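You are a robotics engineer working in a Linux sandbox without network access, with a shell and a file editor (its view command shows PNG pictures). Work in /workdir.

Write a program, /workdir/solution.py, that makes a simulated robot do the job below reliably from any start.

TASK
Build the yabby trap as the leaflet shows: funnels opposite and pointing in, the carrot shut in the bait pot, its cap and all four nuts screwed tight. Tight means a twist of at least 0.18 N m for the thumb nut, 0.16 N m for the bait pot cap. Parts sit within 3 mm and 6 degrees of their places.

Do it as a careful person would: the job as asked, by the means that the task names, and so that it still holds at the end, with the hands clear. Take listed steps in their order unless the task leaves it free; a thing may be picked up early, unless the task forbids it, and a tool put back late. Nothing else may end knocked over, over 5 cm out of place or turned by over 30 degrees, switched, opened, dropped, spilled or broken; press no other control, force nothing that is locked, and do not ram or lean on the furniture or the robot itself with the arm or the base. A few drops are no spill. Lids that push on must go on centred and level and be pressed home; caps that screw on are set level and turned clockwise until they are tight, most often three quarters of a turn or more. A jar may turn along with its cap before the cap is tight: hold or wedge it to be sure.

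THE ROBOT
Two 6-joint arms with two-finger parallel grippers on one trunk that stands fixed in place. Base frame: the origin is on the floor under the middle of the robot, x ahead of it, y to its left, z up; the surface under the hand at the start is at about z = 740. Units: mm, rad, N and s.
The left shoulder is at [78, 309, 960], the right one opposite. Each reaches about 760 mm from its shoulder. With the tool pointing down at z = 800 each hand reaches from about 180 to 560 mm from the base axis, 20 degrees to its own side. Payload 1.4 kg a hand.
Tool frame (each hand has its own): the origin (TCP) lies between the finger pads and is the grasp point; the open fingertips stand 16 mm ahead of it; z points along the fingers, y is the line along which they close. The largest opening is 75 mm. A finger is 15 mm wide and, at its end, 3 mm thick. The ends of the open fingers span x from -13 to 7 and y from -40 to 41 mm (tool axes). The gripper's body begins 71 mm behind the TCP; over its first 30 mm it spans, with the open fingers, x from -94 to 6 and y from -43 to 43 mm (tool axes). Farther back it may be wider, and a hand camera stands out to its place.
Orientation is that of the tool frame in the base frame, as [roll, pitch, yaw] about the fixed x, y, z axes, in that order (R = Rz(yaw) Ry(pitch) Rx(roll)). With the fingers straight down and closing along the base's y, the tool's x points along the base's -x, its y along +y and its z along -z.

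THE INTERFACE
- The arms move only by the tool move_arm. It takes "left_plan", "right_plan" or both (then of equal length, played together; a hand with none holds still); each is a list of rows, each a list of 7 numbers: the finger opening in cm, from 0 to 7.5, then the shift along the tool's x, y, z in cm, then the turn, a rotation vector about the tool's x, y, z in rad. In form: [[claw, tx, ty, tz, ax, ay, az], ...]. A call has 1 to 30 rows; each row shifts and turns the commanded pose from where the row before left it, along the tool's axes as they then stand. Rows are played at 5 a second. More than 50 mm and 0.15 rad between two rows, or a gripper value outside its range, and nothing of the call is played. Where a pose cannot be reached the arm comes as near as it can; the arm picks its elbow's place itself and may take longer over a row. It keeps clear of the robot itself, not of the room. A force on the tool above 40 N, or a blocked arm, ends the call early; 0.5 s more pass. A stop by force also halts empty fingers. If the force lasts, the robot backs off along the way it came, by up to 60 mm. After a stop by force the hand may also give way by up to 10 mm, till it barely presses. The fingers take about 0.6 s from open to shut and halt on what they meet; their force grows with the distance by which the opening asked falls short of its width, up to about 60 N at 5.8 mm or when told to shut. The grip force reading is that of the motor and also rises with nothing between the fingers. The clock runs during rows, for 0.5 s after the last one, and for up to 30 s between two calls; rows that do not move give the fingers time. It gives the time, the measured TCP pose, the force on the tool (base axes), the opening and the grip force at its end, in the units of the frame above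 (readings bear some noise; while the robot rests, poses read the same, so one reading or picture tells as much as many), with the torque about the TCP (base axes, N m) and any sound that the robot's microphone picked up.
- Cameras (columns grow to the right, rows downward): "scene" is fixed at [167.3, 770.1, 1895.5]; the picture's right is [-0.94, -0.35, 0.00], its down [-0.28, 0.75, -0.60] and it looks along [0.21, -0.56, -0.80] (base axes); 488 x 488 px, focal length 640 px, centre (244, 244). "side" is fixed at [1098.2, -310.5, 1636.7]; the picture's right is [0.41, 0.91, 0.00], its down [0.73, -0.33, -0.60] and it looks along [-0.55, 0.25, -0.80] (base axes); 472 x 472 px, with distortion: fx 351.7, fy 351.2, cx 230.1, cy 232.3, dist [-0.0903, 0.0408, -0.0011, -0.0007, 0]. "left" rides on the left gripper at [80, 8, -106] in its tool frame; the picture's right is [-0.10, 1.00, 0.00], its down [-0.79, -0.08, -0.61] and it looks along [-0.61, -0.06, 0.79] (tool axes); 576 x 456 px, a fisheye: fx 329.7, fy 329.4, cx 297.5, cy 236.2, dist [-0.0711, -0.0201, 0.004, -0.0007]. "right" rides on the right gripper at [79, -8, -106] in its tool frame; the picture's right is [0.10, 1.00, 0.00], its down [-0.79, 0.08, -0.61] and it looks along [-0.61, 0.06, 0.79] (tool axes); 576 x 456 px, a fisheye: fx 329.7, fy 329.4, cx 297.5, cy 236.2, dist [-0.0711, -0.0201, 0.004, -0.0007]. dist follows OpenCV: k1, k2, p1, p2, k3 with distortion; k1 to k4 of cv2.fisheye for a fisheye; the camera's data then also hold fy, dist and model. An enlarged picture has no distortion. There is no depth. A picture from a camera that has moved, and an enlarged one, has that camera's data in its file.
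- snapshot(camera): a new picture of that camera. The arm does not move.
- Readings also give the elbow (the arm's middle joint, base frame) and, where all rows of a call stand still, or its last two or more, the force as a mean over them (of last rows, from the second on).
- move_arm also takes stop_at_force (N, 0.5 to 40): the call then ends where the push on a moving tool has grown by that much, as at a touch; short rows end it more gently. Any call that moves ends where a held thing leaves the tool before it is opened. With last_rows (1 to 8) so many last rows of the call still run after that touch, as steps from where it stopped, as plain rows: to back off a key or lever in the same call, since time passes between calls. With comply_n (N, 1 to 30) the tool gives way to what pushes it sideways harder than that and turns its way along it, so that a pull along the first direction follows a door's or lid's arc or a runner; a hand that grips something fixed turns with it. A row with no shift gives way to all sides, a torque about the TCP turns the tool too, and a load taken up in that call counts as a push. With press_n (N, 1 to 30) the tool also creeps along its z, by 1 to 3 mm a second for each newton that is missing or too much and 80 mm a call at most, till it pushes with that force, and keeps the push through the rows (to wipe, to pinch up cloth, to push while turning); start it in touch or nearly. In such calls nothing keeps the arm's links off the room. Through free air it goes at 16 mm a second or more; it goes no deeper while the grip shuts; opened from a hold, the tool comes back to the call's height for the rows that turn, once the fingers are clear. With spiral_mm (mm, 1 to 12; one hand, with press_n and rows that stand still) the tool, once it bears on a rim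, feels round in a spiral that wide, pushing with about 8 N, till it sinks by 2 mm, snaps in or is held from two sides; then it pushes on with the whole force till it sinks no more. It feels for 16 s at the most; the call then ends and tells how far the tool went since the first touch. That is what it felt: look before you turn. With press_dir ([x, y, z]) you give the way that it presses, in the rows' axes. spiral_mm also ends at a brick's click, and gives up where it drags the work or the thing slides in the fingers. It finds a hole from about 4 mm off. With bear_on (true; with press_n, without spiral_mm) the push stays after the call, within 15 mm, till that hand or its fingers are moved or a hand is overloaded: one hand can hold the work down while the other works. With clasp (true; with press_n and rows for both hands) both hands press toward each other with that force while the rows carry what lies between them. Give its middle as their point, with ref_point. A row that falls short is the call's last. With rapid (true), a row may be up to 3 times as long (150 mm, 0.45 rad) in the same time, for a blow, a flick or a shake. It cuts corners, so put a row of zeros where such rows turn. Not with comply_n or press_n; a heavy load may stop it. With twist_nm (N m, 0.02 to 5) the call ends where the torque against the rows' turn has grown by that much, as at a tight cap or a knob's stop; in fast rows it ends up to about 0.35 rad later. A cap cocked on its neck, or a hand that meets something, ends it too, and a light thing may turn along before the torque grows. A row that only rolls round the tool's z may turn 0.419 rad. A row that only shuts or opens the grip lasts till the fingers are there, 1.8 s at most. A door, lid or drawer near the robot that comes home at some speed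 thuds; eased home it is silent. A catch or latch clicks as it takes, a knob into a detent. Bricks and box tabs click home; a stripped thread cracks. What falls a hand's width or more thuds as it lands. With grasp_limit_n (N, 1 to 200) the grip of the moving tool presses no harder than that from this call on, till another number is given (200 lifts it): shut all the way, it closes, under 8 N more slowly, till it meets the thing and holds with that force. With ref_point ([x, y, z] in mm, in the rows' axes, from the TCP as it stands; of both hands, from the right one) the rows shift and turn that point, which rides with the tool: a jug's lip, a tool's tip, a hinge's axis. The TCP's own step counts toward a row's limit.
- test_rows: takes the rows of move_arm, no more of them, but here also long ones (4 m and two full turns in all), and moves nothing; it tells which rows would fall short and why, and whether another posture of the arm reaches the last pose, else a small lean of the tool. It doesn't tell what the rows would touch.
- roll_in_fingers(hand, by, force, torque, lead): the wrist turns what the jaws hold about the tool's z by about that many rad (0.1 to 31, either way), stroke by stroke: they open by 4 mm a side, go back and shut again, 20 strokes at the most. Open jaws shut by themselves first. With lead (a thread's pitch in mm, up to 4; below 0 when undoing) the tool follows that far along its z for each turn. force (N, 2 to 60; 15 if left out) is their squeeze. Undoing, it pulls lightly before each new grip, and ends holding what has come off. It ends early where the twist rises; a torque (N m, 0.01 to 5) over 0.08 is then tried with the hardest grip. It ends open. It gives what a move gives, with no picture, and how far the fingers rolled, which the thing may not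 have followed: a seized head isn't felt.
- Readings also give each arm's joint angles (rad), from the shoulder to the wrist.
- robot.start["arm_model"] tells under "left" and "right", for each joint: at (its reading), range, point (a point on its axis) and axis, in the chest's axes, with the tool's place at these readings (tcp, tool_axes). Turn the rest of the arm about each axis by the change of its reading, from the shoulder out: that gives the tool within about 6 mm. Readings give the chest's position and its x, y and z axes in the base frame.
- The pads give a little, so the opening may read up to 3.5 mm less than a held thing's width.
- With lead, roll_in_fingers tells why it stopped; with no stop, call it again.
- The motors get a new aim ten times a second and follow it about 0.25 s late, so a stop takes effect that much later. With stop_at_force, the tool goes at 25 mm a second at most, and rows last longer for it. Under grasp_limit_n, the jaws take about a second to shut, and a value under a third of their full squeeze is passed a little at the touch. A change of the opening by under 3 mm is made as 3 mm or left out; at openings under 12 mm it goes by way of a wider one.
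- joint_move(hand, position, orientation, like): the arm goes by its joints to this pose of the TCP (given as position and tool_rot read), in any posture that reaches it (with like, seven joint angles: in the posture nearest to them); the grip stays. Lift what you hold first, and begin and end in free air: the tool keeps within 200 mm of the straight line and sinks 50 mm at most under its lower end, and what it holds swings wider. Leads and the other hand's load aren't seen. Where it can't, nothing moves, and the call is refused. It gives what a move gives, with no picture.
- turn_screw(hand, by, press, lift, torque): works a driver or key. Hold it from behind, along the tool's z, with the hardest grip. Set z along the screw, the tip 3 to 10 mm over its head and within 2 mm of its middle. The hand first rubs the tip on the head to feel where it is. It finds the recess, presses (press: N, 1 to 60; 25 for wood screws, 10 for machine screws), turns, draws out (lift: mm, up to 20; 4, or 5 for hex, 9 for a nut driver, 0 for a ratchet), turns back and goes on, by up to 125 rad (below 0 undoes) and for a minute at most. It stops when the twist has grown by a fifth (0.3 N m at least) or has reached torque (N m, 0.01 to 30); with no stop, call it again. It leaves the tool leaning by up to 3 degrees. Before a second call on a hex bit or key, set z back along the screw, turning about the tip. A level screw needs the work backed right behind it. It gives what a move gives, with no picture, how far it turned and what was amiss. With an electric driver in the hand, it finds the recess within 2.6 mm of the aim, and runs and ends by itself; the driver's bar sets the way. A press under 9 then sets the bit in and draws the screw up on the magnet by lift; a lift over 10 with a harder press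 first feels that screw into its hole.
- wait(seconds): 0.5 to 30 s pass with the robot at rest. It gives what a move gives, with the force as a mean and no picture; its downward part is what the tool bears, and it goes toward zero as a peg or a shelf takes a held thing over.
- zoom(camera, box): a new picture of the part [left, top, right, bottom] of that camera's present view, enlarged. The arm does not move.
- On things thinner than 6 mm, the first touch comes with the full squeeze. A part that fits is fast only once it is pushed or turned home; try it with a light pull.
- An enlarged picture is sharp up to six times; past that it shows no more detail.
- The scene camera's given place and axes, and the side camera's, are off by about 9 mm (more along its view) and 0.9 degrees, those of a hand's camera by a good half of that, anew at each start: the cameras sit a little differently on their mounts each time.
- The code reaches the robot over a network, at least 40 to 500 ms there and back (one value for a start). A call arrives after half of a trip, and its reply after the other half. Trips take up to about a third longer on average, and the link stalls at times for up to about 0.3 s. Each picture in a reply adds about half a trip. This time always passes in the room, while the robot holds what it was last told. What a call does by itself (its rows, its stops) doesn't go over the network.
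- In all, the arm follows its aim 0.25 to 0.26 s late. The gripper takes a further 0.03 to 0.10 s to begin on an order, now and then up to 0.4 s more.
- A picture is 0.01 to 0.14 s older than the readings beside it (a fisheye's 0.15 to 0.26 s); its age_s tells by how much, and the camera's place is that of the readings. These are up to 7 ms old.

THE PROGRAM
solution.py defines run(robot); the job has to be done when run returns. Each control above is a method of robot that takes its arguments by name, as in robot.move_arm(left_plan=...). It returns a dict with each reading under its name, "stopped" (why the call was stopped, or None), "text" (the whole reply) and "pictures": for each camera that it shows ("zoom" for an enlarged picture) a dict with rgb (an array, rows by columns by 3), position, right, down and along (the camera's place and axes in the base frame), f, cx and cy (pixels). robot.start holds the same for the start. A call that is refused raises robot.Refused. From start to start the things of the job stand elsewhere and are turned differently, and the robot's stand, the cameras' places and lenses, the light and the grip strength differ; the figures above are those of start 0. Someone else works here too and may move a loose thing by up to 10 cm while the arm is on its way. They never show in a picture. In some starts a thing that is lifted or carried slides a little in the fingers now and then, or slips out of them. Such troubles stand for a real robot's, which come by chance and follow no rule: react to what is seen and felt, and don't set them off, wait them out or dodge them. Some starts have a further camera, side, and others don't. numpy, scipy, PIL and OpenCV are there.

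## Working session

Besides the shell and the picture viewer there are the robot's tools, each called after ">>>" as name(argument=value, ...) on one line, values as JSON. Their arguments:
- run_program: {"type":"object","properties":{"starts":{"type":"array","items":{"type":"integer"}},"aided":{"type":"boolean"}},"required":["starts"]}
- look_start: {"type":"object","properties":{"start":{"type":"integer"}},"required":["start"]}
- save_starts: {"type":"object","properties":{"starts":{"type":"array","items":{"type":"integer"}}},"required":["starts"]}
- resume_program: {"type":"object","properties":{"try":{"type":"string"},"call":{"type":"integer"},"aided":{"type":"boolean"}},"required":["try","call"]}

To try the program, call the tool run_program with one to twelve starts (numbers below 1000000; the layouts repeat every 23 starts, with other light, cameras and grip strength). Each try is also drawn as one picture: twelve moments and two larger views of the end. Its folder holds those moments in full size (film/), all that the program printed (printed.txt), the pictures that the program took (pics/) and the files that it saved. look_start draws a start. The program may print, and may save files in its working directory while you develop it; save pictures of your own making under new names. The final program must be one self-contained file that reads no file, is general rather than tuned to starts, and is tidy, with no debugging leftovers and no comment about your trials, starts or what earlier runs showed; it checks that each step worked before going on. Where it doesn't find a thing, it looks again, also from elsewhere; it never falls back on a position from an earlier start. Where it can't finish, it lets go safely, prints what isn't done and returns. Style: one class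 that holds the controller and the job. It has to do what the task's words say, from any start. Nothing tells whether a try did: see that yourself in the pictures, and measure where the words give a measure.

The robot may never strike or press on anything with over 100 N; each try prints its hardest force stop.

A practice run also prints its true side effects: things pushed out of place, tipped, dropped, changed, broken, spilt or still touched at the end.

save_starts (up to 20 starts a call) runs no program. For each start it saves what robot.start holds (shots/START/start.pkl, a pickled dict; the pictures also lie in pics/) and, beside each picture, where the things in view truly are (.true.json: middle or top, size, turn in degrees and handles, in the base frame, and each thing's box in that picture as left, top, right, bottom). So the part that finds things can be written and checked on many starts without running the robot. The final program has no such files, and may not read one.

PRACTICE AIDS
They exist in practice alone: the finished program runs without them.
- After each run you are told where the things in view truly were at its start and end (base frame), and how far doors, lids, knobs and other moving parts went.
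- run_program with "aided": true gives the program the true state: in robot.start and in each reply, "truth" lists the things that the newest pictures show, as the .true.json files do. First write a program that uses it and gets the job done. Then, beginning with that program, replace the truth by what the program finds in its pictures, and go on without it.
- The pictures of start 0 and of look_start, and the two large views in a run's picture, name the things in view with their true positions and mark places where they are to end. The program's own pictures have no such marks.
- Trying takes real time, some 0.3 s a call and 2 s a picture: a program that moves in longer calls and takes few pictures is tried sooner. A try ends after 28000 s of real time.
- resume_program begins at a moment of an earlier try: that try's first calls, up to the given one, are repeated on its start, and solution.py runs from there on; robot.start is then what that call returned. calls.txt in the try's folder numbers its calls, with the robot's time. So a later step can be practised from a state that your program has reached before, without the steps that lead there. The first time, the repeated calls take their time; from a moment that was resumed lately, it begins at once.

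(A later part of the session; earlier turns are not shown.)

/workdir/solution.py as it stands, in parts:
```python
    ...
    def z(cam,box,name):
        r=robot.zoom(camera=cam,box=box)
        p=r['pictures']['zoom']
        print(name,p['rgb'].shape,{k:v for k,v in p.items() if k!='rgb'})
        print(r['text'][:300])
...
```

>>> run_program(starts=[9], aided=true)

```text
start 9: the program ran to its end; ended at 1 s after 7 calls; force stops 0; side effects: none; picture: runs/003_start9/film.png
truly, at the start (base frame, mm): yabby trap base middle [500.0, 213.0, 811.0], turned -91.0 degrees; corner post middle [473.0, 721.0, 796.0], turned -109.0 degrees; mesh wall middle [529.0, 382.0, 800.0], turned 0.0 degrees; corner post middle [308.0, 600.0, 796.0], turned -127.0 degrees; mesh wall middle [529.0, 436.0, 800.0], turned 0.0 degrees; corner post middle [619.0, 690.0, 796.0], turned -72.0 degrees; funnel wall middle [529.0, 499.0, 800.0], turned 0.0 degrees; corner post middle [355.0, 481.0, 796.0], turned -108.0 degrees; funnel wall middle [528.0, 553.0, 800.0], turned 0.0 degrees; carrot chunk middle [619.0, -342.0, 764.0], turned 176.0 degrees; top rim middle [594.0, -134.0, 764.0], turned 103.0 degrees; thumb nut middle [277.0, -70.0, 746.0], turned 116.0 degrees; thumb nut middle [338.0, 207.0, 746.0], turned 115.0 degrees; thumb nut middle [361.0, -115.0, 746.0], turned -118.0 degrees; thumb nut middle [327.0, -318.0, 746.0], turned -157.0 degrees; bait pot cap middle [369.0, -229.0, 752.0], turned -146.0 degrees
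truly, at the end (base frame, mm): yabby trap base middle [500.0, 213.0, 811.0], turned -91.0 degrees; corner post middle [473.0, 721.0, 796.0], turned -109.0 degrees; mesh wall middle [529.0, 382.0, 800.0], turned 0.0 degrees; corner post middle [308.0, 600.0, 796.0], turned -127.0 degrees; mesh wall middle [529.0, 436.0, 800.0], turned 0.0 degrees; corner post middle [619.0, 690.0, 796.0], turned -72.0 degrees; funnel wall middle [529.0, 499.0, 800.0], turned 0.0 degrees; corner post middle [355.0, 481.0, 796.0], turned -108.0 degrees; funnel wall middle [528.0, 553.0, 800.0], turned 0.0 degrees; carrot chunk middle [619.0, -342.0, 764.0], turned 176.0 degrees; top rim middle [594.0, -134.0, 764.0], turned 103.0 degrees; thumb nut middle [277.0, -70.0, 746.0], turned 116.0 degrees; thumb nut middle [338.0, 207.0, 746.0], turned 115.0 degrees; thumb nut middle [361.0, -115.0, 746.0], turned -118.0 degrees; thumb nut middle [327.0, -318.0, 746.0], turned -157.0 degrees; bait pot cap middle [369.0, -229.0, 752.0], turned -146.0 degrees
 'right': array([ 0.9464, -0.3229,  0.    ]), 'down': array([-0.2583, -0.7572, -0.6   ]), 'along': array([ 0.1937,  0.5678, -0.8   ]), 'f': 2704.8, 'cx': 65.1, 'cy': 390.4, 'age_s': 0.051}
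4.65 times; it has an f, cx and cy of its own
[{'name': 'yabby trap base', 'centre': [500.0, 213.0, 811.0], 'size': [254.0, 254.0, 142.0], 'yaw': -91.0, 'tilt': 0, 'foot_top_z': [740.0, 882.0]}, {'name': 'corner post', 'centre': [473.0, 721.0, 796.0], 'size': [22.0, 22.0, 112.0], 'yaw': -109.0, 'tilt': 0, 'foot_top_z': [740.0, 852.0]}, {'name': 'mesh wall', 'centre': [529.0, 382.0, 800.0], 'size': [210.0, 4.0, 105.0], 'yaw': 0.0, 'tilt': 2, 'foot_top_z': [748.0, 853.0]}, {'name': 'corner post', 'centre': [308.0, 600.0, 796.0], 'size': [22.0, 22.0, 112.0], 'yaw': -127.0, 'tilt': 0, 'foot_top_z': [740.0, 852.0]}, {'name': 'mesh wall', 'centre': [529.0, 436.0, 800.0], 'size': [210.0, 4.0, 105.0], 'yaw': 0.0, 'tilt': 2, 'foot_top_z': [748.0, 853.0]}, {'name': 'corner post', 'centre': [619.0, 690.0, 796.0], 'size': [22.0, 22.0, 112.0], 'yaw': -72.0, 'tilt': 0, 'foot_top_z': [740.0, 852.0]}, {'name': 'funnel wall', 'centre': [529.0, 499.0, 800.0], 'size': [210.0, 22.0, 105.0], 'yaw': 0.0, 'tilt': 2, 'foot_top_z': [747.0, 853.0]}, {'name': 'corner post', 'centre': [355.0, 481.0, 796.0], 'size': [22.0, 22.0, 112.0], 'yaw': -108.0, 'tilt': 0, 'foot_top_z': [740.0, 852.0]}, {'name': 'funnel wall', 'centre': [528.0, 553.0, 800.0], 'size': [210.0, 22.0, 105.0], 'yaw': 0.0, 'tilt': 2, 'foot_top_z': [747.0, 853.0]}, {'name': 'carrot chunk', 'centre': [619.0, -342.0, 764.0], 'size': [30.0, 30.0, 49.0], 'yaw': 176.0, 'tilt': 0, 'foot_top_z': [740.0, 789.0]}, {'name': 'top rim', 'centre': [594.0, -134.0, 764.0], 'size': [250.0, 250.0, 49.0], 'yaw': 103.0, 'tilt': 0, 'foot_top_z': [740.0, 789.0]}, {'name': 'thumb nut', 'centre': [277.0, -70.0, 746.0], 'size': [26.0, 26.0, 13.0], 'yaw': 116.0, 'tilt': 0, 'foot_top_z': [740.0, 753.0]}, {'name': 'thumb nut', 'centre': [338.0, 207.0, 746.0],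 'size': [26.0, 26.0, 13.0], 'yaw': 115.0, 'tilt': 0, 'foot_top_z': [740.0, 753.0]}, {'name': 'thumb nut', 'centre': [361.0, -115.0, 746.0], 'size': [26.0, 26.0, 13.0], 'yaw': -118.0, 'tilt': 0, 'foot_top_z': [740.0, 753.0]}, {'name': 'thumb nut', 'centre': [327.0, -318.0, 746.0], 'size': [26.0, 26.0, 13.0], 'yaw': -157.0, 'tilt': 0, 'foot_top_z': [740.0, 753.0]}, {'name': 'bait pot cap', 'centre': [369.0, -229.0, 752.0], 'size': [52.0, 52.0, 25.0], 'yaw': -146.0, 'tilt': 0, 'foot_top_z': [740.0, 765.0]}]
```

```bash
cd /workdir; ls -R runs/003_start9; cat runs/003_start9/calls.txt; python3 -c "
from PIL import Image
import glob
fs=sorted(glob.glob('runs/003_start9/pics/*zoom*.png'))
print(fs)
W=Image.new('RGB',(3*600,2*600))
for k,f in enumerate(fs[1:7]):
    im=Image.open(f); print(im.size); W.paste(im.resize((600,600),Image.LANCZOS),((k%3)*600,(k//3)*600))
W.save('v/z.png')
"
```

```text
runs/003_start9:
calls.txt
film
film.png
pics
printed.txt
solution.py

runs/003_start9/film:
00_0s.png
01_0s.png
02_0s.png
03_0s.png
04_0s.png
05_0s.png
06_1s.png
07_1s.png
08_1s.png
09_1s.png
10_1s.png
11_1s.png

runs/003_start9/pics:
000_left.json
000_left.png
000_right.json
000_right.png
000_scene.json
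000_scene.png
000_side.json
000_side.png
001_zoom.json
001_zoom.png
002_zoom.json
002_zoom.png
003_zoom.json
003_zoom.png
004_zoom.json
004_zoom.png
005_zoom.json
005_zoom.png
006_zoom.json
006_zoom.png
007_zoom.json
007_zoom.png
1 0.1 s zoom
2 0.2 s zoom
3 0.4 s zoom
4 0.6 s zoom
5 0.8 s zoom
6 0.9 s zoom
7 1.1 s zoom
['runs/003_start9/pics/001_zoom.png', 'runs/003_start9/pics/002_zoom.png', 'runs/003_start9/pics/003_zoom.png', 'runs/003_start9/pics/004_zoom.png', 'runs/003_start9/pics/005_zoom.png', 'runs/003_start9/pics/006_zoom.png', 'runs/003_start9/pics/007_zoom.png']
(488, 488)
(488, 488)
(488, 488)
(488, 488)
(488, 488)
(488, 488)
```

View /workdir/v/z.png

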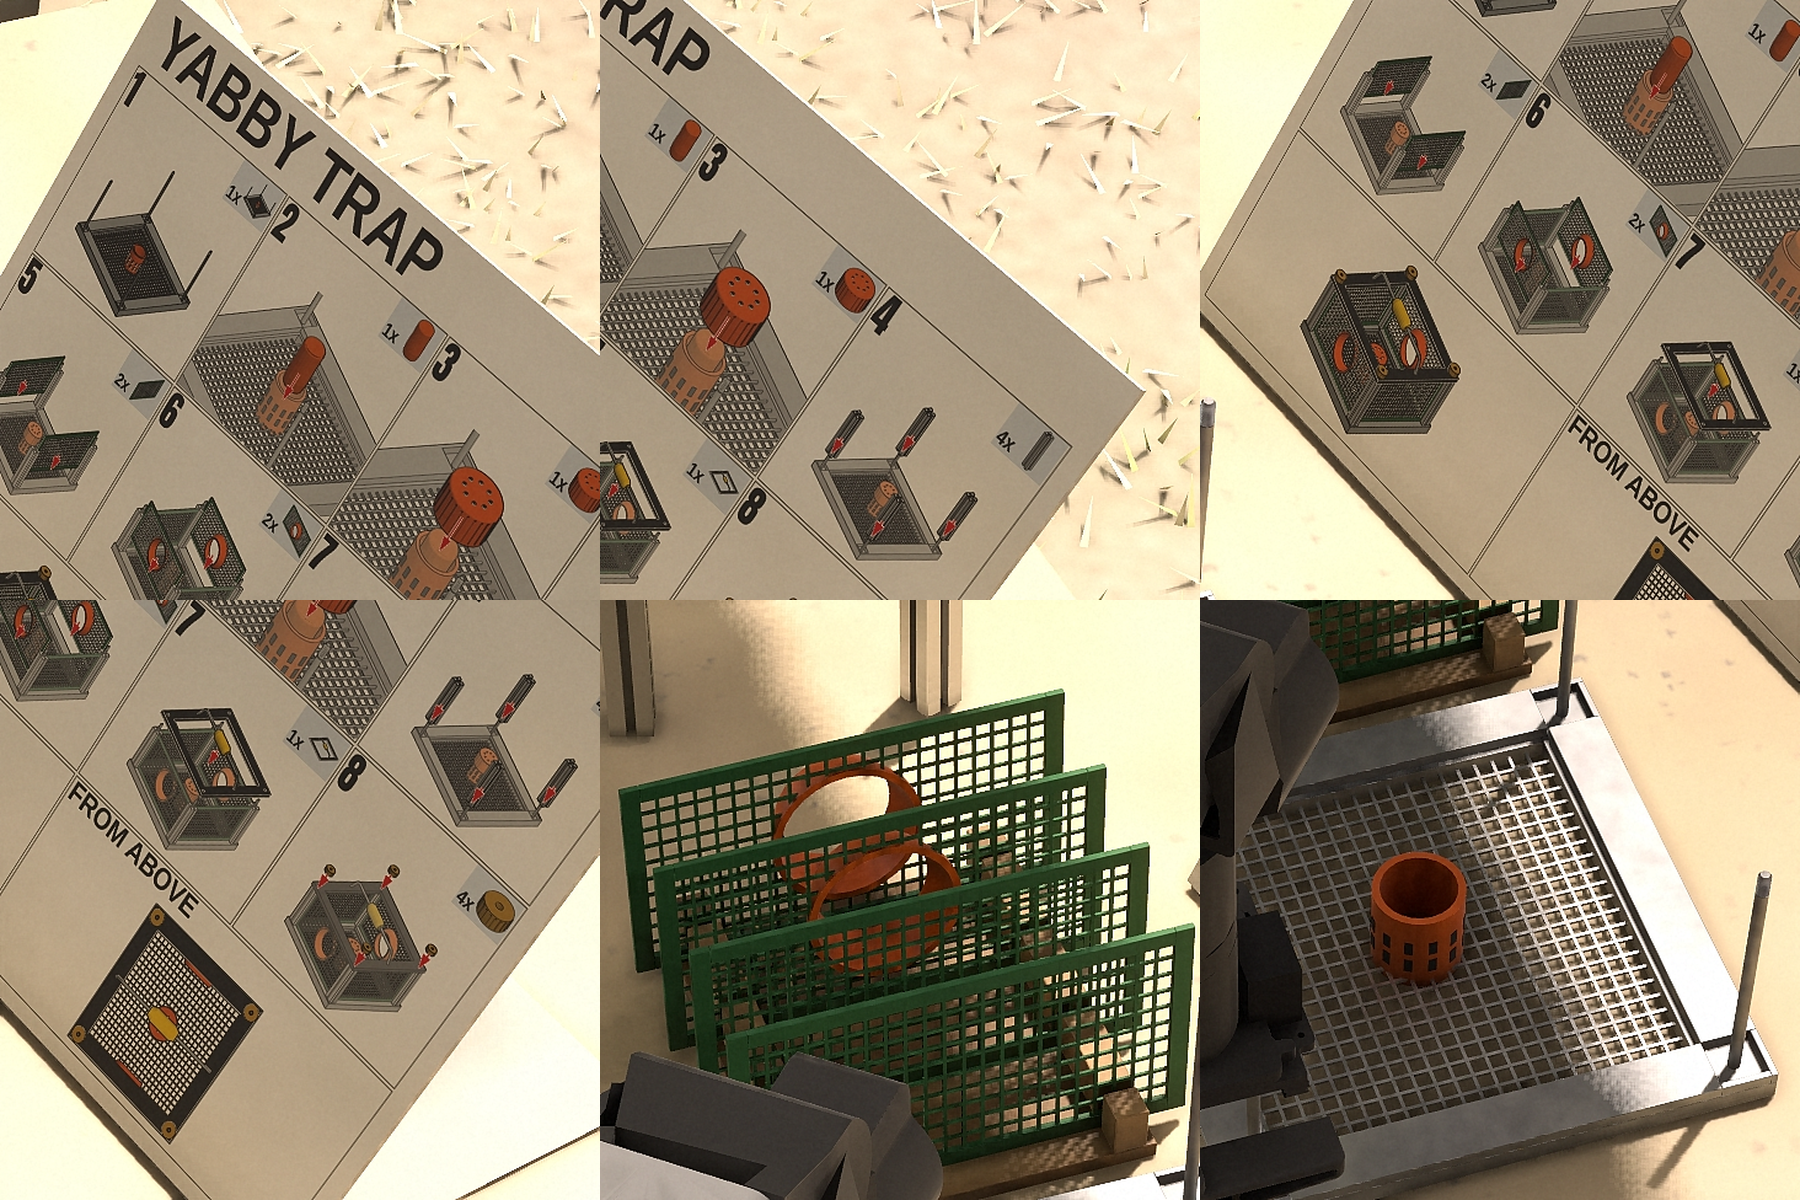

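```bash
cd /workdir; tail -n +101 v/layouts.txt | cut -c1-110 | grep -v "wall" | head -120; cat > solution.py <<'E'
import numpy as np, os, sys, time
def run(robot):
    print(os.getcwd(), os.listdir('.'), os.path.exists('/workdir/tools'), [a for a in dir(robot) if not a.startswith('_')])
    def show(n,r,t0):
        print('==',n,round(time.time()-t0,2),list(r.keys()),list(r.get('pictures',{}).keys())); print(r['text'])
    t0=time.time(); r=robot.move_arm(right_plan=[[7.5,-2,0,0,0,0,0]]*5); show('move',r,t0)
    t0=time.time(); r=robot.move_arm(right_plan=[[7.5,0,0,0,0,0,0]]*3); show('still',r,t0)
    t0=time.time(); r=robot.move_arm(right_plan=[[7.5,2,0,0,0,0,0]]*5); show('back',r,t0)
    t0=time.time(); r=robot.test_rows(right_plan=[[7.5,-30,0,0,0,0,0]]); show('test',r,t0)
    t0=time.time(); r=robot.snapshot(camera='right'); show('snap',r,t0)
    t0=time.time(); r=robot.zoom(camera='right',box=[200,150,400,350]); show('zoom',r,t0); print({k:(v if k!='rgb' else v.shape) for k,v in r['pictures']['zoom'].items()})
    t0=time.time(); r=robot.wait(seconds=0.5); show('wait',r,t0)
    t0=time.time(); r=robot.joint_move(hand='right',position=[400,-300,950],orientation=[3.1416,0,3.1416]); show('jm',r,t0)
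    t0=time.time(); r=robot.move_arm(right_plan=[[0,0,0,0,0,0,0]]*1); show('close',r,t0)
E
```

```text
   yabby trap base [(638, 105, -87)]
   corner post [(407, 534, -88), (488, 553, -84), (636, 560, -110), (486, 501, -91)]
   carrot chunk [(382, -206, 148)]
   top rim [(664, -214, -93)]
   thumb nut [(436, 88, 17), (281, -305, 141), (406, -118, 120), (370, -7, -115)]
   bait pot cap [(456, -192, -9)]
--- 12
   yabby trap base [(595, 47, -87)]
   corner post [(477, 559, -112), (438, 489, -117), (647, 523, -84), (488, 488, -78)]
   carrot chunk [(467, -436, -132)]
   top rim [(639, -243, -87)]
   thumb nut [(334, 70, 157), (382, -42, -56), (456, -313, -88), (676, -420, -136)]
   bait pot cap [(381, -199, 55)]
--- 13
   yabby trap base [(625, -40, -91)]
   corner post [(374, 296, -114), (451, 365, -69), (624, 432, -53), (426, 267, -96)]
   carrot chunk [(506, -543, 135)]
   top rim [(787, -336, -175)]
   thumb nut [(455, -197, 114), (268, -473, 98), (608, -228, -92), (529, -419, 44)]
   bait pot cap [(348, -354, 60)]
--- 14
   yabby trap base [(598, 34, -89)]
   corner post [(466, 547, -55), (582, 475, -66), (412, 468, -114), (631, 460, -75)]
   carrot chunk [(462, -173, 79)]
   top rim [(729, -283, 92)]
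   thumb nut [(330, 79, -158), (479, -457, -176), (330, -112, 55), (309, -347, -88)]
   bait pot cap [(463, -390, 44)]
--- 15
   yabby trap base [(577, 19, -179)]
   corner post [(317, 465, -103), (535, 454, -89), (501, 503, -56), (470, 409, -109)]
   carrot chunk [(403, -247, 166)]
   top rim [(656, -276, -82)]
   thumb nut [(476, -260, -11), (441, -412, -95), (372, 76, -11), (333, 3, 24)]
   bait pot cap [(371, -425, 8)]
--- 16
   yabby trap base [(623, -22, -84)]
   corner post [(618, 429, -73), (374, 409, -99), (569, 480, -84), (427, 431, -77)]
   carrot chunk [(476, -499, -89)]
   top rim [(669, -311, 180)]
   thumb nut [(334, 80, 10), (626, -583, 155), (501, -255, -56), (418, -22, 1)]
   bait pot cap [(370, -159, -62)]
--- 17
   yabby trap base [(623, 7, -94)]
   corner post [(401, 452, -91), (397, 364, -87), (695, 431, -71), (505, 430, -80)]
   carrot chunk [(530, -482, 138)]
   top rim [(694, -273, -88)]
   thumb nut [(522, -304, 92), (396, 50, 177), (442, -32, 167), (721, -493, 38)]
   bait pot cap [(381, -341, 58)]
--- 18
   yabby trap base [(574, 14, 0)]
   corner post [(349, 446, -53), (369, 356, -103), (476, 471, -99), (445, 404, -111)]
   carrot chunk [(377, -276, -135)]
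   top rim [(672, -319, 90)]
   thumb nut [(382, 121, 137), (536, -542, -77), (469, -167, 158), (324, -303, -114)]
   bait pot cap [(390, -388, 136)]
--- 19
   yabby trap base [(301, 7, -177)]
   corner post [(362, 451, -102), (420, 386, -99), (465, 511, -89), (354, 334, -70)]
   carrot chunk [(428, -336, -105)]
   top rim [(767, -253, -5)]
   thumb nut [(344, -422, 110), (302, -204, 41), (543, -369, -108), (521, -574, -37)]
   bait pot cap [(497, -134, -16)]
--- 20
   yabby trap base [(571, 62, -91)]
   corner post [(361, 490, -93), (465, 454, -118), (501, 533, -77), (543, 500, -81)]
   carrot chunk [(397, -197, -119)]
   top rim [(700, -314, 85)]
   thumb nut [(351, 115, -100), (401, -365, -52), (374, -53, -54), (518, -393, -145)]
   bait pot cap [(435, -273, 136)]
--- 21
   yabby trap base [(620, 104, -85)]
   corner post [(346, 433, -123), (606, 524, -110), (650, 548, -99), (513, 546, -84)]
   carrot chunk [(386, -242, 101)]
   top rim [(673, -229, -93)]
   thumb nut [(380, -143, -170), (300, -89, 6), (522, -410, 60), (351, -317, -88)]
   bait pot cap [(410, -21, 92)]
--- 22
   yabby trap base [(411, 402, -41)]
   corner post [(-20, 568, -61), (40, 547, -61), (-25, 627, -81), (94, 700, -63)]
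   carrot chunk [(391, -82, 70)]
   top rim [(592, 165, -48)]
   thumb nut [(279, 213, -79), (273, 121, 49), (476, 44, 28), (247, 161, 159)]
   bait pot cap [(665, -51, 80)]
--- 23
   yabby trap base [(588, -44, -91)]
   corner post [(363, 331, -104), (613, 405, -123), (481, 392, -119), (535, 365, -114)]
   carrot chunk [(399, -448, 129)]
   top rim [(716, -431, -1)]
   thumb nut [(566, -226, -148), (497, -278, -42), (361, 4, -156), (508, -442, -153)]
   bait pot cap [(364, -307, -96)]
--- 24
   yabby trap base [(571, 102, -82)]
   corner post [(348, 592, -88), (309, 486, -111), (482, 614, -59), (510, 537, -80)]
   carrot chunk [(639, -403, -81)]
   top rim [(585, -208, -81)]
   thumb nut [(310, -175, -104), (558, -501, 53), (329, -18, 48), (318, 119, 136)]
   bait pot cap [(382, -145, -89)]
--- 25
   yabby trap base [(610, 52, -97)]
   corner post [(351, 443, -120), (391, 382, -98), (443, 519, -52), (661, 483, -82)]
   carrot chunk [(493, -367, 157)]
   top rim [(740, -278, -17)]
   thumb nut [(504, -247, 36), (368, -115, 107), (248, -197, 43), (517, -525, 108)]
   bait pot cap [(365, -267, -46)]
```

>>> run_program(starts=[0])

```text
start 0: the program ran to its end; ended at 8 s after 9 calls; force stops 0; side effects: none; picture: runs/004_start0/film.png
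truly, at the start (base frame, mm): yabby trap base middle [588.0, -44.0, 811.0], turned -91.0 degrees; corner post middle [363.0, 331.0, 796.0], turned -104.0 degrees; mesh wall middle [550.0, 136.0, 800.0], turned 4.0 degrees; corner post middle [613.0, 405.0, 796.0], turned -123.0 degrees; mesh wall middle [546.0, 190.0, 800.0], turned 4.0 degrees; corner post middle [481.0, 392.0, 796.0], turned -119.0 degrees; funnel wall middle [541.0, 253.0, 800.0], turned 4.0 degrees; corner post middle [535.0, 365.0, 796.0], turned -114.0 degrees; funnel wall middle [537.0, 307.0, 800.0], turned 4.0 degrees; carrot chunk middle [399.0, -448.0, 764.0], turned 129.0 degrees; top rim middle [716.0, -431.0, 764.0], turned -1.0 degrees; thumb nut middle [566.0, -226.0, 746.0], turned -148.0 degrees; thumb nut middle [497.0, -278.0, 746.0], turned -42.0 degrees; thumb nut middle [361.0, 4.0, 746.0], turned -156.0 degrees; thumb nut middle [508.0, -442.0, 746.0], turned -153.0 degrees; bait pot cap middle [364.0, -307.0, 752.0], turned -96.0 degrees
truly, at the end (base frame, mm): yabby trap base middle [588.0, -44.0, 811.0], turned -91.0 degrees; corner post middle [363.0, 331.0, 796.0], turned -104.0 degrees; mesh wall middle [550.0, 136.0, 800.0], turned 4.0 degrees; corner post middle [613.0, 405.0, 796.0], turned -123.0 degrees; mesh wall middle [546.0, 190.0, 800.0], turned 4.0 degrees; corner post middle [481.0, 392.0, 796.0], turned -119.0 degrees; funnel wall middle [541.0, 253.0, 800.0], turned 4.0 degrees; corner post middle [535.0, 365.0, 796.0], turned -114.0 degrees; funnel wall middle [537.0, 307.0, 800.0], turned 4.0 degrees; carrot chunk middle [399.0, -448.0, 764.0], turned 129.0 degrees; top rim middle [716.0, -431.0, 764.0], turned -1.0 degrees; thumb nut middle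 [566.0, -226.0, 746.0], turned -148.0 degrees; thumb nut middle [497.0, -278.0, 746.0], turned -42.0 degrees; thumb nut middle [361.0, 4.0, 746.0], turned -156.0 degrees; thumb nut middle [508.0, -442.0, 746.0], turned -153.0 degrees; bait pot cap middle [364.0, -307.0, 752.0], turned -96.0 degrees
244]
right_elbow: [132.0, -281.8, 1218.0]
chest position: [-0.0, 0.1, 960.0]
chest axes: [[1.0, 0.0, 0.0], [0.0, 1.0, 0.0], [0.0, 0.0, 1.0]]
== jm 1.13 ['stopped', 'text', 'time', 'left_position', 'left_tool_rot', 'left_force', 'left_ft_torque', 'left_finger_gap', 'left_grip_force', 'left_joint angles', 'left_elbow', 'right_position', 'right_tool_rot', 'right_force', 'right_ft_torque', 'right_finger_gap', 'right_grip_force', 'right_joint angles', 'right_elbow', 'chest position', 'chest axes', 'pictures'] []
time: 6.5
left_position: [281.3, 435.4, 958.0]
left_tool_rot: [3.133, -0.011, -3.142]
left_force: [-1.4, 0.2, -0.3]
left_ft_torque: [-0.02, 0.03, -0.03]
left_finger_gap: 74.9
left_grip_force: 0.0
left_joint angles: [-0.464, 0.106, 0.0, 1.803, 1.239, 1.583, -0.464]
left_elbow: [103.0, 321.0, 1223.0]
right_position: [399.5, -299.4, 951.9]
right_tool_rot: [3.141, 0.01, 3.134]
right_force: [-1.2, 0.8, 0.5]
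right_ft_torque: [-0.03, -0.07, -0.08]
right_finger_gap: 74.9
right_grip_force: 0.0
right_joint angles: [0.0, 0.426, 0.0, 1.417, 1.288, 1.571, 0.007]
right_elbow: [189.1, -299.9, 1200.9]
chest position: [-0.0, 0.1, 960.0]
chest axes: [[1.0, 0.0, 0.0], [0.0, 1.0, 0.0], [0.0, 0.0, 1.0]]
== close 0.62 ['stopped', 'text', 'time', 'left_position', 'left_tool_rot', 'left_force', 'left_mean force', 'left_ft_torque', 'left_finger_gap', 'left_grip_force', 'left_joint angles', 'left_elbow', 'right_position', 'right_tool_rot', 'right_force', 'right_mean force', 'right_ft_torque', 'right_finger_gap', 'right_grip_force', 'right_joint angles', 'right_elbow', "right joints allow a turn about the tool's z of", 'chest position', 'chest axes', 'pictures'] []
time: 7.7
left_position: [281.1, 435.7, 958.0]
left_tool_rot: [3.133, -0.011, -3.14]
left_force: [-0.4, -0.1, -0.2]
left_mean force: [-0.19, -0.13, 0.16]
left_ft_torque: [0.0, 0.0, 0.0]
left_finger_gap: 74.9
left_grip_force: 0.0
left_joint angles: [-0.466, 0.106, 0.0, 1.803, 1.239, 1.583, -0.466]
left_elbow: [103.0, 321.9, 1223.1]
right_position: [399.1, -299.8, 951.4]
right_tool_rot: [-3.141, 0.007, -3.142]
right_force: [-5.4, -0.5, -1.9]
right_mean force: [-4.47, -0.1, -1.13]
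right_ft_torque: [0.0, -0.05, -0.01]
right_finger_gap: 0.0
right_grip_force: 43.5
right_joint angles: [0.0, 0.428, 0.0, 1.415, 1.292, 1.571, 0.0]
right_elbow: [190.0, -299.9, 1199.9]
right joints allow a turn about the tool's z of: [2.094, -2.094]
chest position: [-0.0, 0.1, 960.0]
chest axes: [[1.0, 0.0, 0.0], [0.0, 1.0, 0.0], [0.0, 0.0, 1.0]]
```

```bash
cd /workdir; grep -v "^left\|^chest\|elbow" runs/004_start0/printed.txt | sed "s/\['stopped.*'pictures'\]//" | cut -c1-400; python3 -c "
from PIL import Image
W=Image.new('RGB',(3*490,2*490))
for k,(i,c) in enumerate([(19,'scene'),(19,'side'),(22,'scene'),(22,'side'),(3,'side'),(22,'right')]):
    W.paste(Image.open(f'shots/{i}/pics/000_{c}.png').resize((488,488)),((k%3)*490,(k//3)*490))
W.save('v/z.png')"; grep -A9 -- "--- 22\|--- 19" v/layouts.txt
```

```text
/workdir/runs/004_start0 ['.link', 'solution.py', 'printed.txt', 'pics'] True ['Refused', 'start']
time: 1.6
right_position: [427.2, -216.0, 960.2]
right_tool_rot: [3.134, 0.009, -3.141]
right_force: [-7.7, -1.9, -2.9]
right_ft_torque: [-0.01, -0.06, -0.06]
right_finger_gap: 74.9
right_grip_force: 0.0
right_joint angles: [0.199, 0.586, 0.0, 1.141, 1.403, 1.566, 0.199]
right joints allow a turn about the tool's z of: [1.92, -2.269]
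time: 2.7
right_position: [428.1, -215.6, 960.1]
right_tool_rot: [3.134, 0.01, -3.141]
right_force: [-5.9, -1.1, -1.8]
right_mean force: [-6.43, -0.84, -2.56]
right_ft_torque: [0.02, -0.04, -0.04]
right_finger_gap: 74.9
right_grip_force: 0.1
right_joint angles: [0.199, 0.588, 0.0, 1.14, 1.403, 1.566, 0.201]
right joints allow a turn about the tool's z of: [1.92, -2.269]
time: 4.3
right_position: [330.2, -219.0, 956.7]
right_tool_rot: [3.136, -0.007, -3.136]
right_force: [5.7, 1.9, 2.6]
right_ft_torque: [0.03, 0.04, 0.07]
right_finger_gap: 74.9
right_grip_force: 0.1
right_joint angles: [0.25, 0.208, 0.0, 1.689, 1.25, 1.564, 0.244]
right joints allow a turn about the tool's z of: [1.745, -2.443]
== test 0.15  []
right hand would fall short: row 1 (row 1: joint 4 at its end (1 is at the shoulder); short by 161.0 mm and 0.0 rad; no clear posture reaches the last pose from here)
== snap 1.21  ['right']
taken
== zoom 1.0  ['zoom']
2.62 times; it has an f, cx and cy of its own
{'position': array([ 251.7, -226.9, 1063. ]), 'right': array([-0.1034,  0.9947,  0.005 ]), 'down': array([0.7904, 0.0792, 0.6075]), 'along': array([ 0.6038,  0.0667, -0.7943]), 'f': 864.7, 'cx': 279.9, 'cy': 244.9, 'age_s': 0.195, 'rgb': (576, 576, 3)}
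time: 5.6
right_position: [330.0, -219.0, 956.7]
right_tool_rot: [3.136, -0.007, -3.136]
right_force: [3.2, 0.5, 1.6]
right_mean force: [4.13, 0.21, 1.19]
right_ft_torque: [-0.01, 0.05, 0.02]
right_finger_gap: 74.9
right_grip_force: 0.1
right_joint angles: [0.25, 0.208, 0.0, 1.689, 1.251, 1.564, 0.244]
time: 6.5
right_position: [399.5, -299.4, 951.9]
right_tool_rot: [3.141, 0.01, 3.134]
right_force: [-1.2, 0.8, 0.5]
right_ft_torque: [-0.03, -0.07, -0.08]
right_finger_gap: 74.9
right_grip_force: 0.0
right_joint angles: [0.0, 0.426, 0.0, 1.417, 1.288, 1.571, 0.007]
time: 7.7
right_position: [399.1, -299.8, 951.4]
right_tool_rot: [-3.141, 0.007, -3.142]
right_force: [-5.4, -0.5, -1.9]
right_mean force: [-4.47, -0.1, -1.13]
right_ft_torque: [0.0, -0.05, -0.01]
right_finger_gap: 0.0
right_grip_force: 43.5
right_joint angles: [0.0, 0.428, 0.0, 1.415, 1.292, 1.571, 0.0]
right joints allow a turn about the tool's z of: [2.094, -2.094]
--- 19
   yabby trap base [(301, 7, -177)]
   corner post [(362, 451, -102), (420, 386, -99), (465, 511, -89), (354, 334, -70)]
   mesh wall [(556, 143, 2), (554, 197, 2)]
   funnel wall [(551, 260, 2), (550, 314, 2)]
   carrot chunk [(428, -336, -105)]
   top rim [(767, -253, -5)]
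   thumb nut [(344, -422, 110), (302, -204, 41), (543, -369, -108), (521, -574, -37)]
   bait pot cap [(497, -134, -16)]
--- 20
--
--- 22
   yabby trap base [(411, 402, -41)]
   corner post [(-20, 568, -61), (40, 547, -61), (-25, 627, -81), (94, 700, -63)]
   mesh wall [(254, 525, 44), (216, 564, 44)]
   funnel wall [(172, 610, 44), (135, 648, 44)]
   carrot chunk [(391, -82, 70)]
   top rim [(592, 165, -48)]
   thumb nut [(279, 213, -79), (273, 121, 49), (476, 44, 28), (247, 161, 159)]
   bait pot cap [(665, -51, 80)]
--- 23
```

View /workdir/v/z.png

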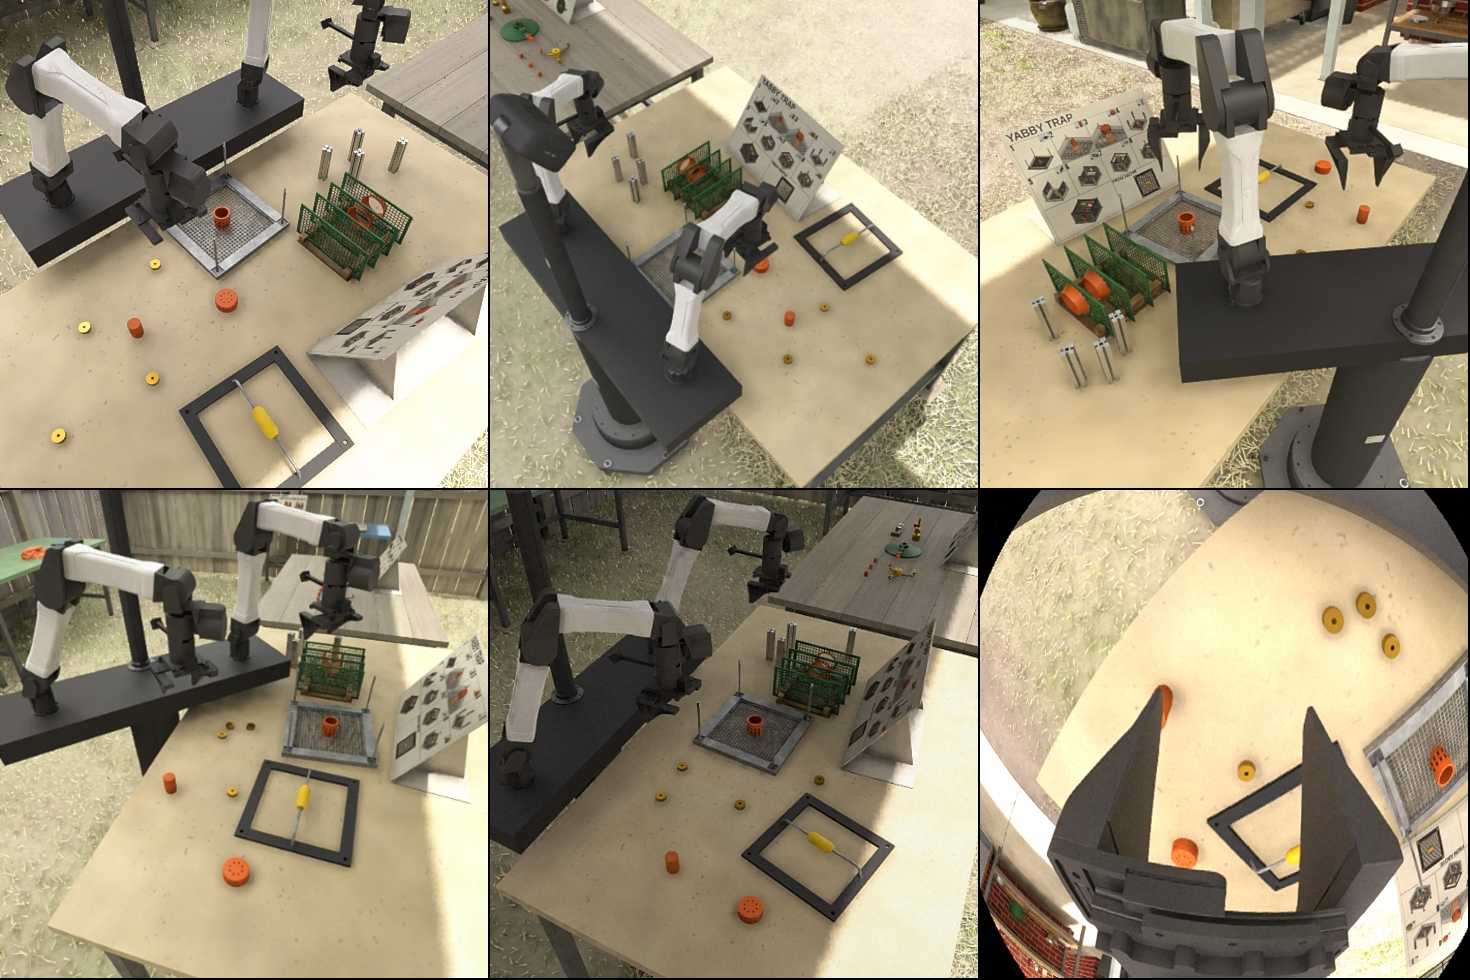

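```bash
cd /workdir; cat > tools/kin.py <<'E'
import numpy as np
from scipy.spatial.transform import Rotation as Rot
def rot(v): return Rot.from_rotvec(np.asarray(v,float)).as_matrix()
def rvec(R): return Rot.from_matrix(R).as_rotvec()
def Rz(a): return rot([0,0,a])
def Ry(a): return rot([0,a,0])
def Rx(a): return rot([a,0,0])
def T(R=np.eye(3),p=(0,0,0)):
    M=np.eye(4); M[:3,:3]=R; M[:3,3]=p; return M
def inv(M): return T(M[:3,:3].T,-M[:3,:3].T@M[:3,3])
DOWN=np.diag([-1.,1,-1])
def zero_model(start,h):
    m=start['arm_model'][h]; idx=[0,1,3,4,5,6]
    P=np.array(m['point'])[idx]+[0,0,960]; A=np.array(m['axis'])[idx]; q=np.array(m['at'])[idx]
    A/=np.linalg.norm(A,axis=1)[:,None]
    M=T(np.array(m['tool_axes']).T,np.array(m['tcp'])+[0,0,960])
    ref=np.array([0,0,np.pi/2,np.pi/2,np.pi/2,0])
    for j in range(6):
        R=rot(A[j]*(ref[j]-q[j])); G=T(R,P[j]-R@P[j])
        P[j+1:]=P[j+1:]@R.T+G[:3,3]; A[j+1:]=A[j+1:]@R.T; M=G@M
    return P,A,M
E
python3 -c "
import sys,pickle; sys.path.insert(0,'tools')
from kin import *
np.set_printoptions(precision=3,suppress=True)
for i in (0,5,22):
  s=pickle.load(open(f'shots/{i}/start.pkl','rb'))
  for h in ('left','right'):
    P,A,M=zero_model(s,h); print(h); print(np.c_[P,A]); print(M[:3])
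    c=s['pictures'][h]; Rt=Rot.from_euler('xyz',s[h+'_tool_rot']).as_matrix()
    print('cam',Rt.T@(c['position']-s[h+'_position']),Rt.T@c['right'],Rt.T@c['down'],Rt.T@c['along'],c['f'],c['cx'],c['cy'],c['dist'])
"
```

```text
left
[[  60.     300.     919.1      0.       0.      -1.   ]
 [  80.035  299.977  960.      -0.       1.       0.   ]
 [  80.028  300.015 1223.979   -0.       1.      -0.   ]
 [ 324.957  300.01  1283.978   -0.       1.       0.   ]
 [ 364.534  299.966 1209.991    1.       0.       0.   ]
 [ 324.968  300.008 1174.674   -0.      -0.       1.   ]]
[[  -1.      -0.       0.     280.981]
 [  -0.       1.       0.     300.046]
 [  -0.       0.      -1.    1043.622]]
cam [  79.959    8.135 -105.861] [-0.097  0.995  0.001] [-0.786 -0.077 -0.614] [-0.611 -0.06   0.789] 329.7 297.5 236.2 [-0.071 -0.02   0.004 -0.001]
right
[[  60.    -300.     919.1      0.       0.       1.   ]
 [  79.962 -299.937  960.       0.       1.       0.   ]
 [  79.991 -300.015 1223.98     0.       1.       0.   ]
 [ 325.015 -299.982 1284.002    0.       1.      -0.   ]
 [ 364.476 -299.998 1209.985   -1.       0.       0.   ]
 [ 325.057 -299.989 1174.701    0.      -0.      -1.   ]]
[[  -1.       0.       0.     280.988]
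 [   0.       1.      -0.    -300.054]
 [   0.      -0.      -1.    1043.656]]
cam [  79.2     -6.774 -106.206] [ 0.099  0.995 -0.   ] [-0.787  0.078 -0.612] [-0.609  0.061  0.791] 329.7 297.5 236.2 [-0.071 -0.02   0.004 -0.001]
left
[[  60.     300.     919.1      0.       0.      -1.   ]
 [  80.008  300.024  960.       0.       1.       0.   ]
 [  80.06   299.979 1224.01     0.       1.       0.   ]
 [ 325.009  299.914 1283.997    0.       1.       0.   ]
 [ 364.453  299.972 1210.01     1.      -0.      -0.   ]
 [ 324.958  299.973 1174.694    0.      -0.       1.   ]]
[[  -1.       0.      -0.     280.984]
 [   0.       1.       0.     300.   ]
 [   0.       0.      -1.    1043.644]]
cam [  79.702    7.552 -105.66 ] [-0.095  0.995 -0.001] [-0.786 -0.076 -0.613] [-0.611 -0.058  0.79 ] 329.7 297.5 236.2 [-0.071 -0.02   0.004 -0.001]
right
[[  60.    -300.     919.1      0.       0.       1.   ]
 [  80.026 -300.002  960.      -0.       1.       0.   ]
 [  80.005 -299.969 1224.025   -0.       1.       0.   ]
 [ 325.034 -300.03  1283.933   -0.       1.       0.   ]
 [ 364.509 -299.99  1209.944   -1.      -0.       0.   ]
 [ 325.018 -299.972 1174.632   -0.       0.      -1.   ]]
[[  -1.      -0.      -0.     281.002]
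 [  -0.       1.       0.    -299.95 ]
 [   0.       0.      -1.    1043.699]]
cam [  80.003   -7.259 -105.766] [ 0.098  0.995 -0.001] [-0.787  0.077 -0.613] [-0.61   0.061  0.79 ] 329.7 297.5 236.2 [-0.071 -0.02   0.004 -0.001]
left
[[  60.     300.     919.1      0.       0.      -1.   ]
 [  79.992  299.998  960.       0.       1.       0.   ]
 [  80.019  299.983 1224.021    0.       1.      -0.   ]
 [ 324.942  299.987 1284.002    0.       1.      -0.   ]
 [ 364.49   300.025 1209.988    1.      -0.       0.   ]
 [ 325.006  300.004 1174.701   -0.      -0.       1.   ]]
[[  -1.      -0.       0.     281.002]
 [  -0.       1.       0.     300.047]
 [  -0.       0.      -1.    1043.699]]
cam [  79.588    7.585 -106.193] [-0.096  0.995 -0.001] [-0.787 -0.077 -0.611] [-0.609 -0.058  0.791] 329.7 297.5 236.2 [-0.071 -0.02   0.004 -0.001]
right
[[  60.    -300.     919.1      0.       0.       1.   ]
 [  80.038 -300.007  960.       0.       1.       0.   ]
 [  79.952 -299.98  1223.986    0.       1.       0.   ]
 [ 324.984 -300.009 1283.958    0.       1.      -0.   ]
 [ 364.496 -300.059 1209.947   -1.       0.      -0.   ]
 [ 324.988 -300.002 1174.656    0.      -0.      -1.   ]]
[[  -1.      -0.       0.     280.969]
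 [   0.       1.      -0.    -299.997]
 [  -0.      -0.      -1.    1043.692]]
cam [  79.854   -7.31  -106.04 ] [0.099 0.995 0.001] [-0.787  0.079 -0.612] [-0.609  0.06   0.791] 329.7 297.5 236.2 [-0.071 -0.02   0.004 -0.001]
```

```bash
cd /workdir; cat >> tools/kin.py <<'E'

SIDE={'left':1,'right':-1}
LO=np.array([-2.583,-1.536,0.035,-1.536,0.035,-2.059]); HI=np.array([3.019,2.059,3.054,1.536,3.107,2.059])
FORE=np.hypot(245,60); BEND=np.arctan2(60,245)
def frames(h,q):
    s=SIDE[h]
    F1=T(Rz(-s*q[0]),[60,300*s,960])
    F2=F1@T(Ry(q[1]),[20,0,0])
    F3=F2@T(Ry(q[2]),[0,0,264])
    F4=F3@T(Ry(q[3]),[-60,0,245])
    F5=F4@T(Rz(0)@Rx(-s*(q[4]-np.pi/2)),[0,0,74])
    F6=F5@T(Rz(-s*q[5]))
    return [F1,F2,F3,F4,F5,F6,F6@T(p=[44,0,166.3])]
def fk(h,q): return frames(h,q)[-1]
def ik(h,M):
    s=SIDE[h]; R=M[:3,:3]
    W=M[:3,3]-R@[44,0,166.3]-[60,300*s,960]
    hd=np.arctan2(W[1],W[0]); A=Rz(-hd)@R; z=A[:,2]
    pitch=np.arctan2(z[0],z[2])
    if pitch<-np.pi/2+1: pitch+=2*np.pi
    a=-np.arcsin(np.clip(z[1],-1,1))
    B=(Ry(pitch)@Rx(a)).T@A; b=np.arctan2(B[1,0],B[0,0])
    r=np.hypot(W[0],W[1])-20-74*np.sin(pitch); v=W[2]-74*np.cos(pitch)
    d=np.hypot(r,v); c=(d*d-264**2-FORE**2)/(2*264*FORE)
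    e=np.arccos(np.clip(c,-1,1))
    q2=np.arctan2(r,v)-np.arctan2(FORE*np.sin(e),264+FORE*np.cos(e))
    q=np.array([-s*hd,q2,e+BEND,pitch-q2-e-BEND,np.pi/2-s*a,-s*b])
    margin=min((q-LO).min(),(HI-q).min(),(264+FORE-d)/100)
    return q,margin
def down(yaw=0,tilt=0,p=(0,0,0)):
    return T(Rz(yaw)@Ry(-tilt)@DOWN,p)
E
cat > tools/exp.py <<'E'
import numpy as np, pickle, time
from kin import *
np.set_printoptions(precision=2,suppress=True,linewidth=200)
class Ex:
    def __init__(s,robot):
        s.robot=robot; s.r=robot.start; s.log=[]; s.cmd={h:s.pose(h) for h in SIDE}; s.claw={h:7.5 for h in SIDE}
    def pose(s,h): return T(Rot.from_euler('xyz',s.r[h+'_tool_rot']).as_matrix(),s.r[h+'_position'])
    def q(s,h): return np.array(s.r[h+'_joint angles'])[[0,1,3,4,5,6]]
    def call(s,n,**k):
        r=getattr(s.robot,n)(**k)
        if 'left_position' in r: s.r=r
        return r
    def rows(s,h,path,claw=None,**k):
        if claw is not None: s.claw[h]=claw
        rows=[]; C=s.cmd[h]
        for M in path:
            D=inv(C)@M; rows.append([s.claw[h],*(D[:3,3]/10),*rvec(D[:3,:3])]); C=M
        for i in range(0,len(rows),30):
            r=s.call('move_arm',**{h+'_plan':[[float(x) for x in w] for w in rows[i:i+30]]},**k)
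            if r['stopped']: print('STOP',r['stopped']); s.cmd[h]=s.pose(h); return r
        s.cmd[h]=C; return r
    def line(s,h,M,step=25,claw=None,hold=0,**k):
        C=s.cmd[h]; v=rvec(C[:3,:3].T@M[:3,:3]); d=M[:3,3]-C[:3,3]
        n=int(max(1,np.ceil(np.linalg.norm(d)/step),np.ceil(np.linalg.norm(v)/0.12)))
        return s.rows(h,[T(C[:3,:3]@rot(v*i/n),C[:3,3]+d*i/n) for i in range(1,n+1)]+[M]*hold,claw,**k)
    def joints(s,h,M,hold=0):
        q0=ik(h,s.cmd[h])[0]; q1,m=ik(h,M)
        if m<0: print('UNREACH',h,M[:3,3],q1,m); return None
        n=1
        while True:
            P=[fk(h,q0+(q1-q0)*i/n) for i in range(n+1)]
            if all(np.linalg.norm(a[:3,3]-b[:3,3])<35 and np.linalg.norm(rvec(a[:3,:3].T@b[:3,:3]))<0.13 for a,b in zip(P,P[1:])): break
            n+=1
        return s.rows(h,P[1:]+[P[-1]]*hold)
    def grip(s,h,claw,n=2,**k): return s.rows(h,[s.cmd[h]]*n,claw,**k)
    def snap(s,cam,box=None,tag=''):
        r=s.call('zoom',camera=cam,box=[float(b) for b in box]) if box is not None else s.call('snapshot',camera=cam)
        p=r['pictures']['zoom' if box is not None else cam]
        s.log.append(dict(tag=tag,cam=cam,pic=p,r={k:v for k,v in s.r.items() if k not in('pictures','text')},truth=r.get('truth'),cmd=dict(s.cmd)))
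        return p
    def show(s,h,tag=''):
        r=s.r; D=inv(s.cmd[h])@s.pose(h)
        print(tag,h,'t',r['time'],'p',np.array(r[h+'_position']),'err',np.array(r[h+'_position'])-s.cmd[h][:3,3],np.degrees(s.cmd[h][:3,:3]@rvec(D[:3,:3])),'F',r[h+'_force'],'T',r[h+'_ft_torque'],'gap',r[h+'_finger_gap'],r[h+'_grip_force'])
    def save(s): pickle.dump(s.log,open('log.pkl','wb'))
CAM={h:T(np.array([[-0.098*s,0.995,0],[-0.787,-0.077*s,-0.612],[-0.609,-0.06*s,0.791]]).T,[79.8,7.5*s,-106]) for h,s in SIDE.items()}
for h in CAM:
    u,_,v=np.linalg.svd(CAM[h][:3,:3]); CAM[h][:3,:3]=u@v
def aim(h,target,dist,az,el):
    """tool pose with the camera looking at target along azimuth az, el below the horizon"""
    z=np.array([np.cos(el)*np.cos(az),np.cos(el)*np.sin(az),-np.sin(el)])
    R=Rz(az)@Ry(-(np.pi/2-el-0.656))@DOWN
    c=R@CAM[h][:3,2]
    return T(R,np.array(target)-dist*c-R@CAM[h][:3,3])
def camT(p): 
    R=np.array([p['right'],p['down'],p['along']]).T; u,_,v=np.linalg.svd(R); return T(u@v,p['position'])
def project(p,X,C=None):
    C=camT(p) if C is None else C
    x=(np.atleast_2d(X)-C[:3,3])@C[:3,:3]
    f=np.array([p['f'],p.get('fy',p['f'])]); c=np.array([p['cx'],p['cy']])
    if p.get('model')=='fisheye':
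        r=np.hypot(x[:,0],x[:,1])+1e-9; t=np.arctan2(r,x[:,2]); k=p['dist']
        td=t*(1+k[0]*t**2+k[1]*t**4+k[2]*t**6+k[3]*t**8); return x[:,:2]*(td/r)[:,None]*f+c
    u=x[:,:2]/x[:,2:]
    if p.get('model')=='radial':
        k=p['dist']; r2=(u**2).sum(1,keepdims=True); u=u*(1+k[0]*r2+k[1]*r2**2)
    return u*f+c
E
python3 -c "
import sys,pickle; sys.path.insert(0,'tools')
from exp import *
for i in (0,22):
  s=pickle.load(open(f'shots/{i}/start.pkl','rb'))
  for h in SIDE:
    q=np.array(s[h+'_joint angles'])[[0,1,3,4,5,6]]
    M=fk(h,q); print(M[:3,3],s[h+'_position'],Rot.from_matrix(M[:3,:3]).as_euler('xyz'),s[h+'_tool_rot'],ik(h,M),q)
rng=np.random.default_rng(0)
for h in SIDE:
  for i in range(5):
    q=np.array([0,.6,1.3,.5,1.57,0])+rng.uniform(-.6,.6,6); print(np.abs(ik(h,fk(h,q))[0]-q).max(),end=' ')
print()
for tilt in (0,15,30,45,60,75,90):
  print(tilt,[ (z,[r for r in range(100,800,5) if ik('right',down(0,np.radians(tilt),[60+r,-300,z]))[1]>0.03][-1:]) for z in (750,800,850,900,950,1000,1050)])
"
```

```text
[280.53 435.89 958.04] [281.2, 435.7, 958.0] [ 3.13 -0.01 -3.14] [3.133, -0.011, -3.14] (array([-0.47,  0.11,  1.8 ,  1.24,  1.58, -0.47]), np.float64(0.2970000000000006)) [-0.47  0.11  1.8   1.24  1.58 -0.47]
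[ 328.94 -217.34  958.68] [328.3, -217.8, 958.1] [ 3.13  0.   -3.14] [3.135, 0.002, -3.14] (array([0.25, 0.19, 1.7 , 1.25, 1.56, 0.25]), np.float64(0.2900000000000009)) [0.26 0.19 1.7  1.25 1.56 0.25]
[ 299.55  403.59 1013.83] [299.6, 403.8, 1013.8] [ 3.13 -0.   -3.14] [3.135, -0.002, -3.138] (array([-0.35,  0.12,  1.56,  1.46,  1.58, -0.34]), np.float64(0.07899999999999996)) [-0.35  0.12  1.56  1.46  1.58 -0.34]
[271.31  13.56 959.01] [271.3, 13.6, 959.0] [ 3.13 -0.   -3.14] [3.134, -0.004, -3.138] (array([0.89, 0.52, 1.25, 1.37, 1.56, 0.88]), np.float64(0.1680000000000006)) [0.89 0.52 1.25 1.37 1.56 0.88]
9.992007221626409e-16 2.220446049250313e-16 6.661338147750939e-16 3.885780586188048e-15 6.661338147750939e-16 4.440892098500626e-16 1.0547118733938987e-15 6.661338147750939e-16 6.661338147750939e-16 1.7763568394002505e-15 
0 [(750, [485]), (800, [480]), (850, [470]), (900, [450]), (950, [410]), (1000, [340]), (1050, [])]
15 [(750, [550]), (800, [545]), (850, [535]), (900, [515]), (950, [495]), (1000, [460]), (1050, [400])]
30 [(750, [610]), (800, [610]), (850, [600]), (900, [585]), (950, [565]), (1000, [535]), (1050, [500])]
45 [(750, [670]), (800, [670]), (850, [660]), (900, [650]), (950, [635]), (1000, [610]), (1050, [580])]
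60 [(750, [715]), (800, [715]), (850, [715]), (900, [705]), (950, [695]), (1000, [675]), (1050, [655])]
75 [(750, [740]), (800, [750]), (850, [750]), (900, [750]), (950, [745]), (1000, [730]), (1050, [715])]
90 [(750, [745]), (800, [760]), (850, [765]), (900, [770]), (950, [770]), (1000, [765]), (1050, [755])]
```

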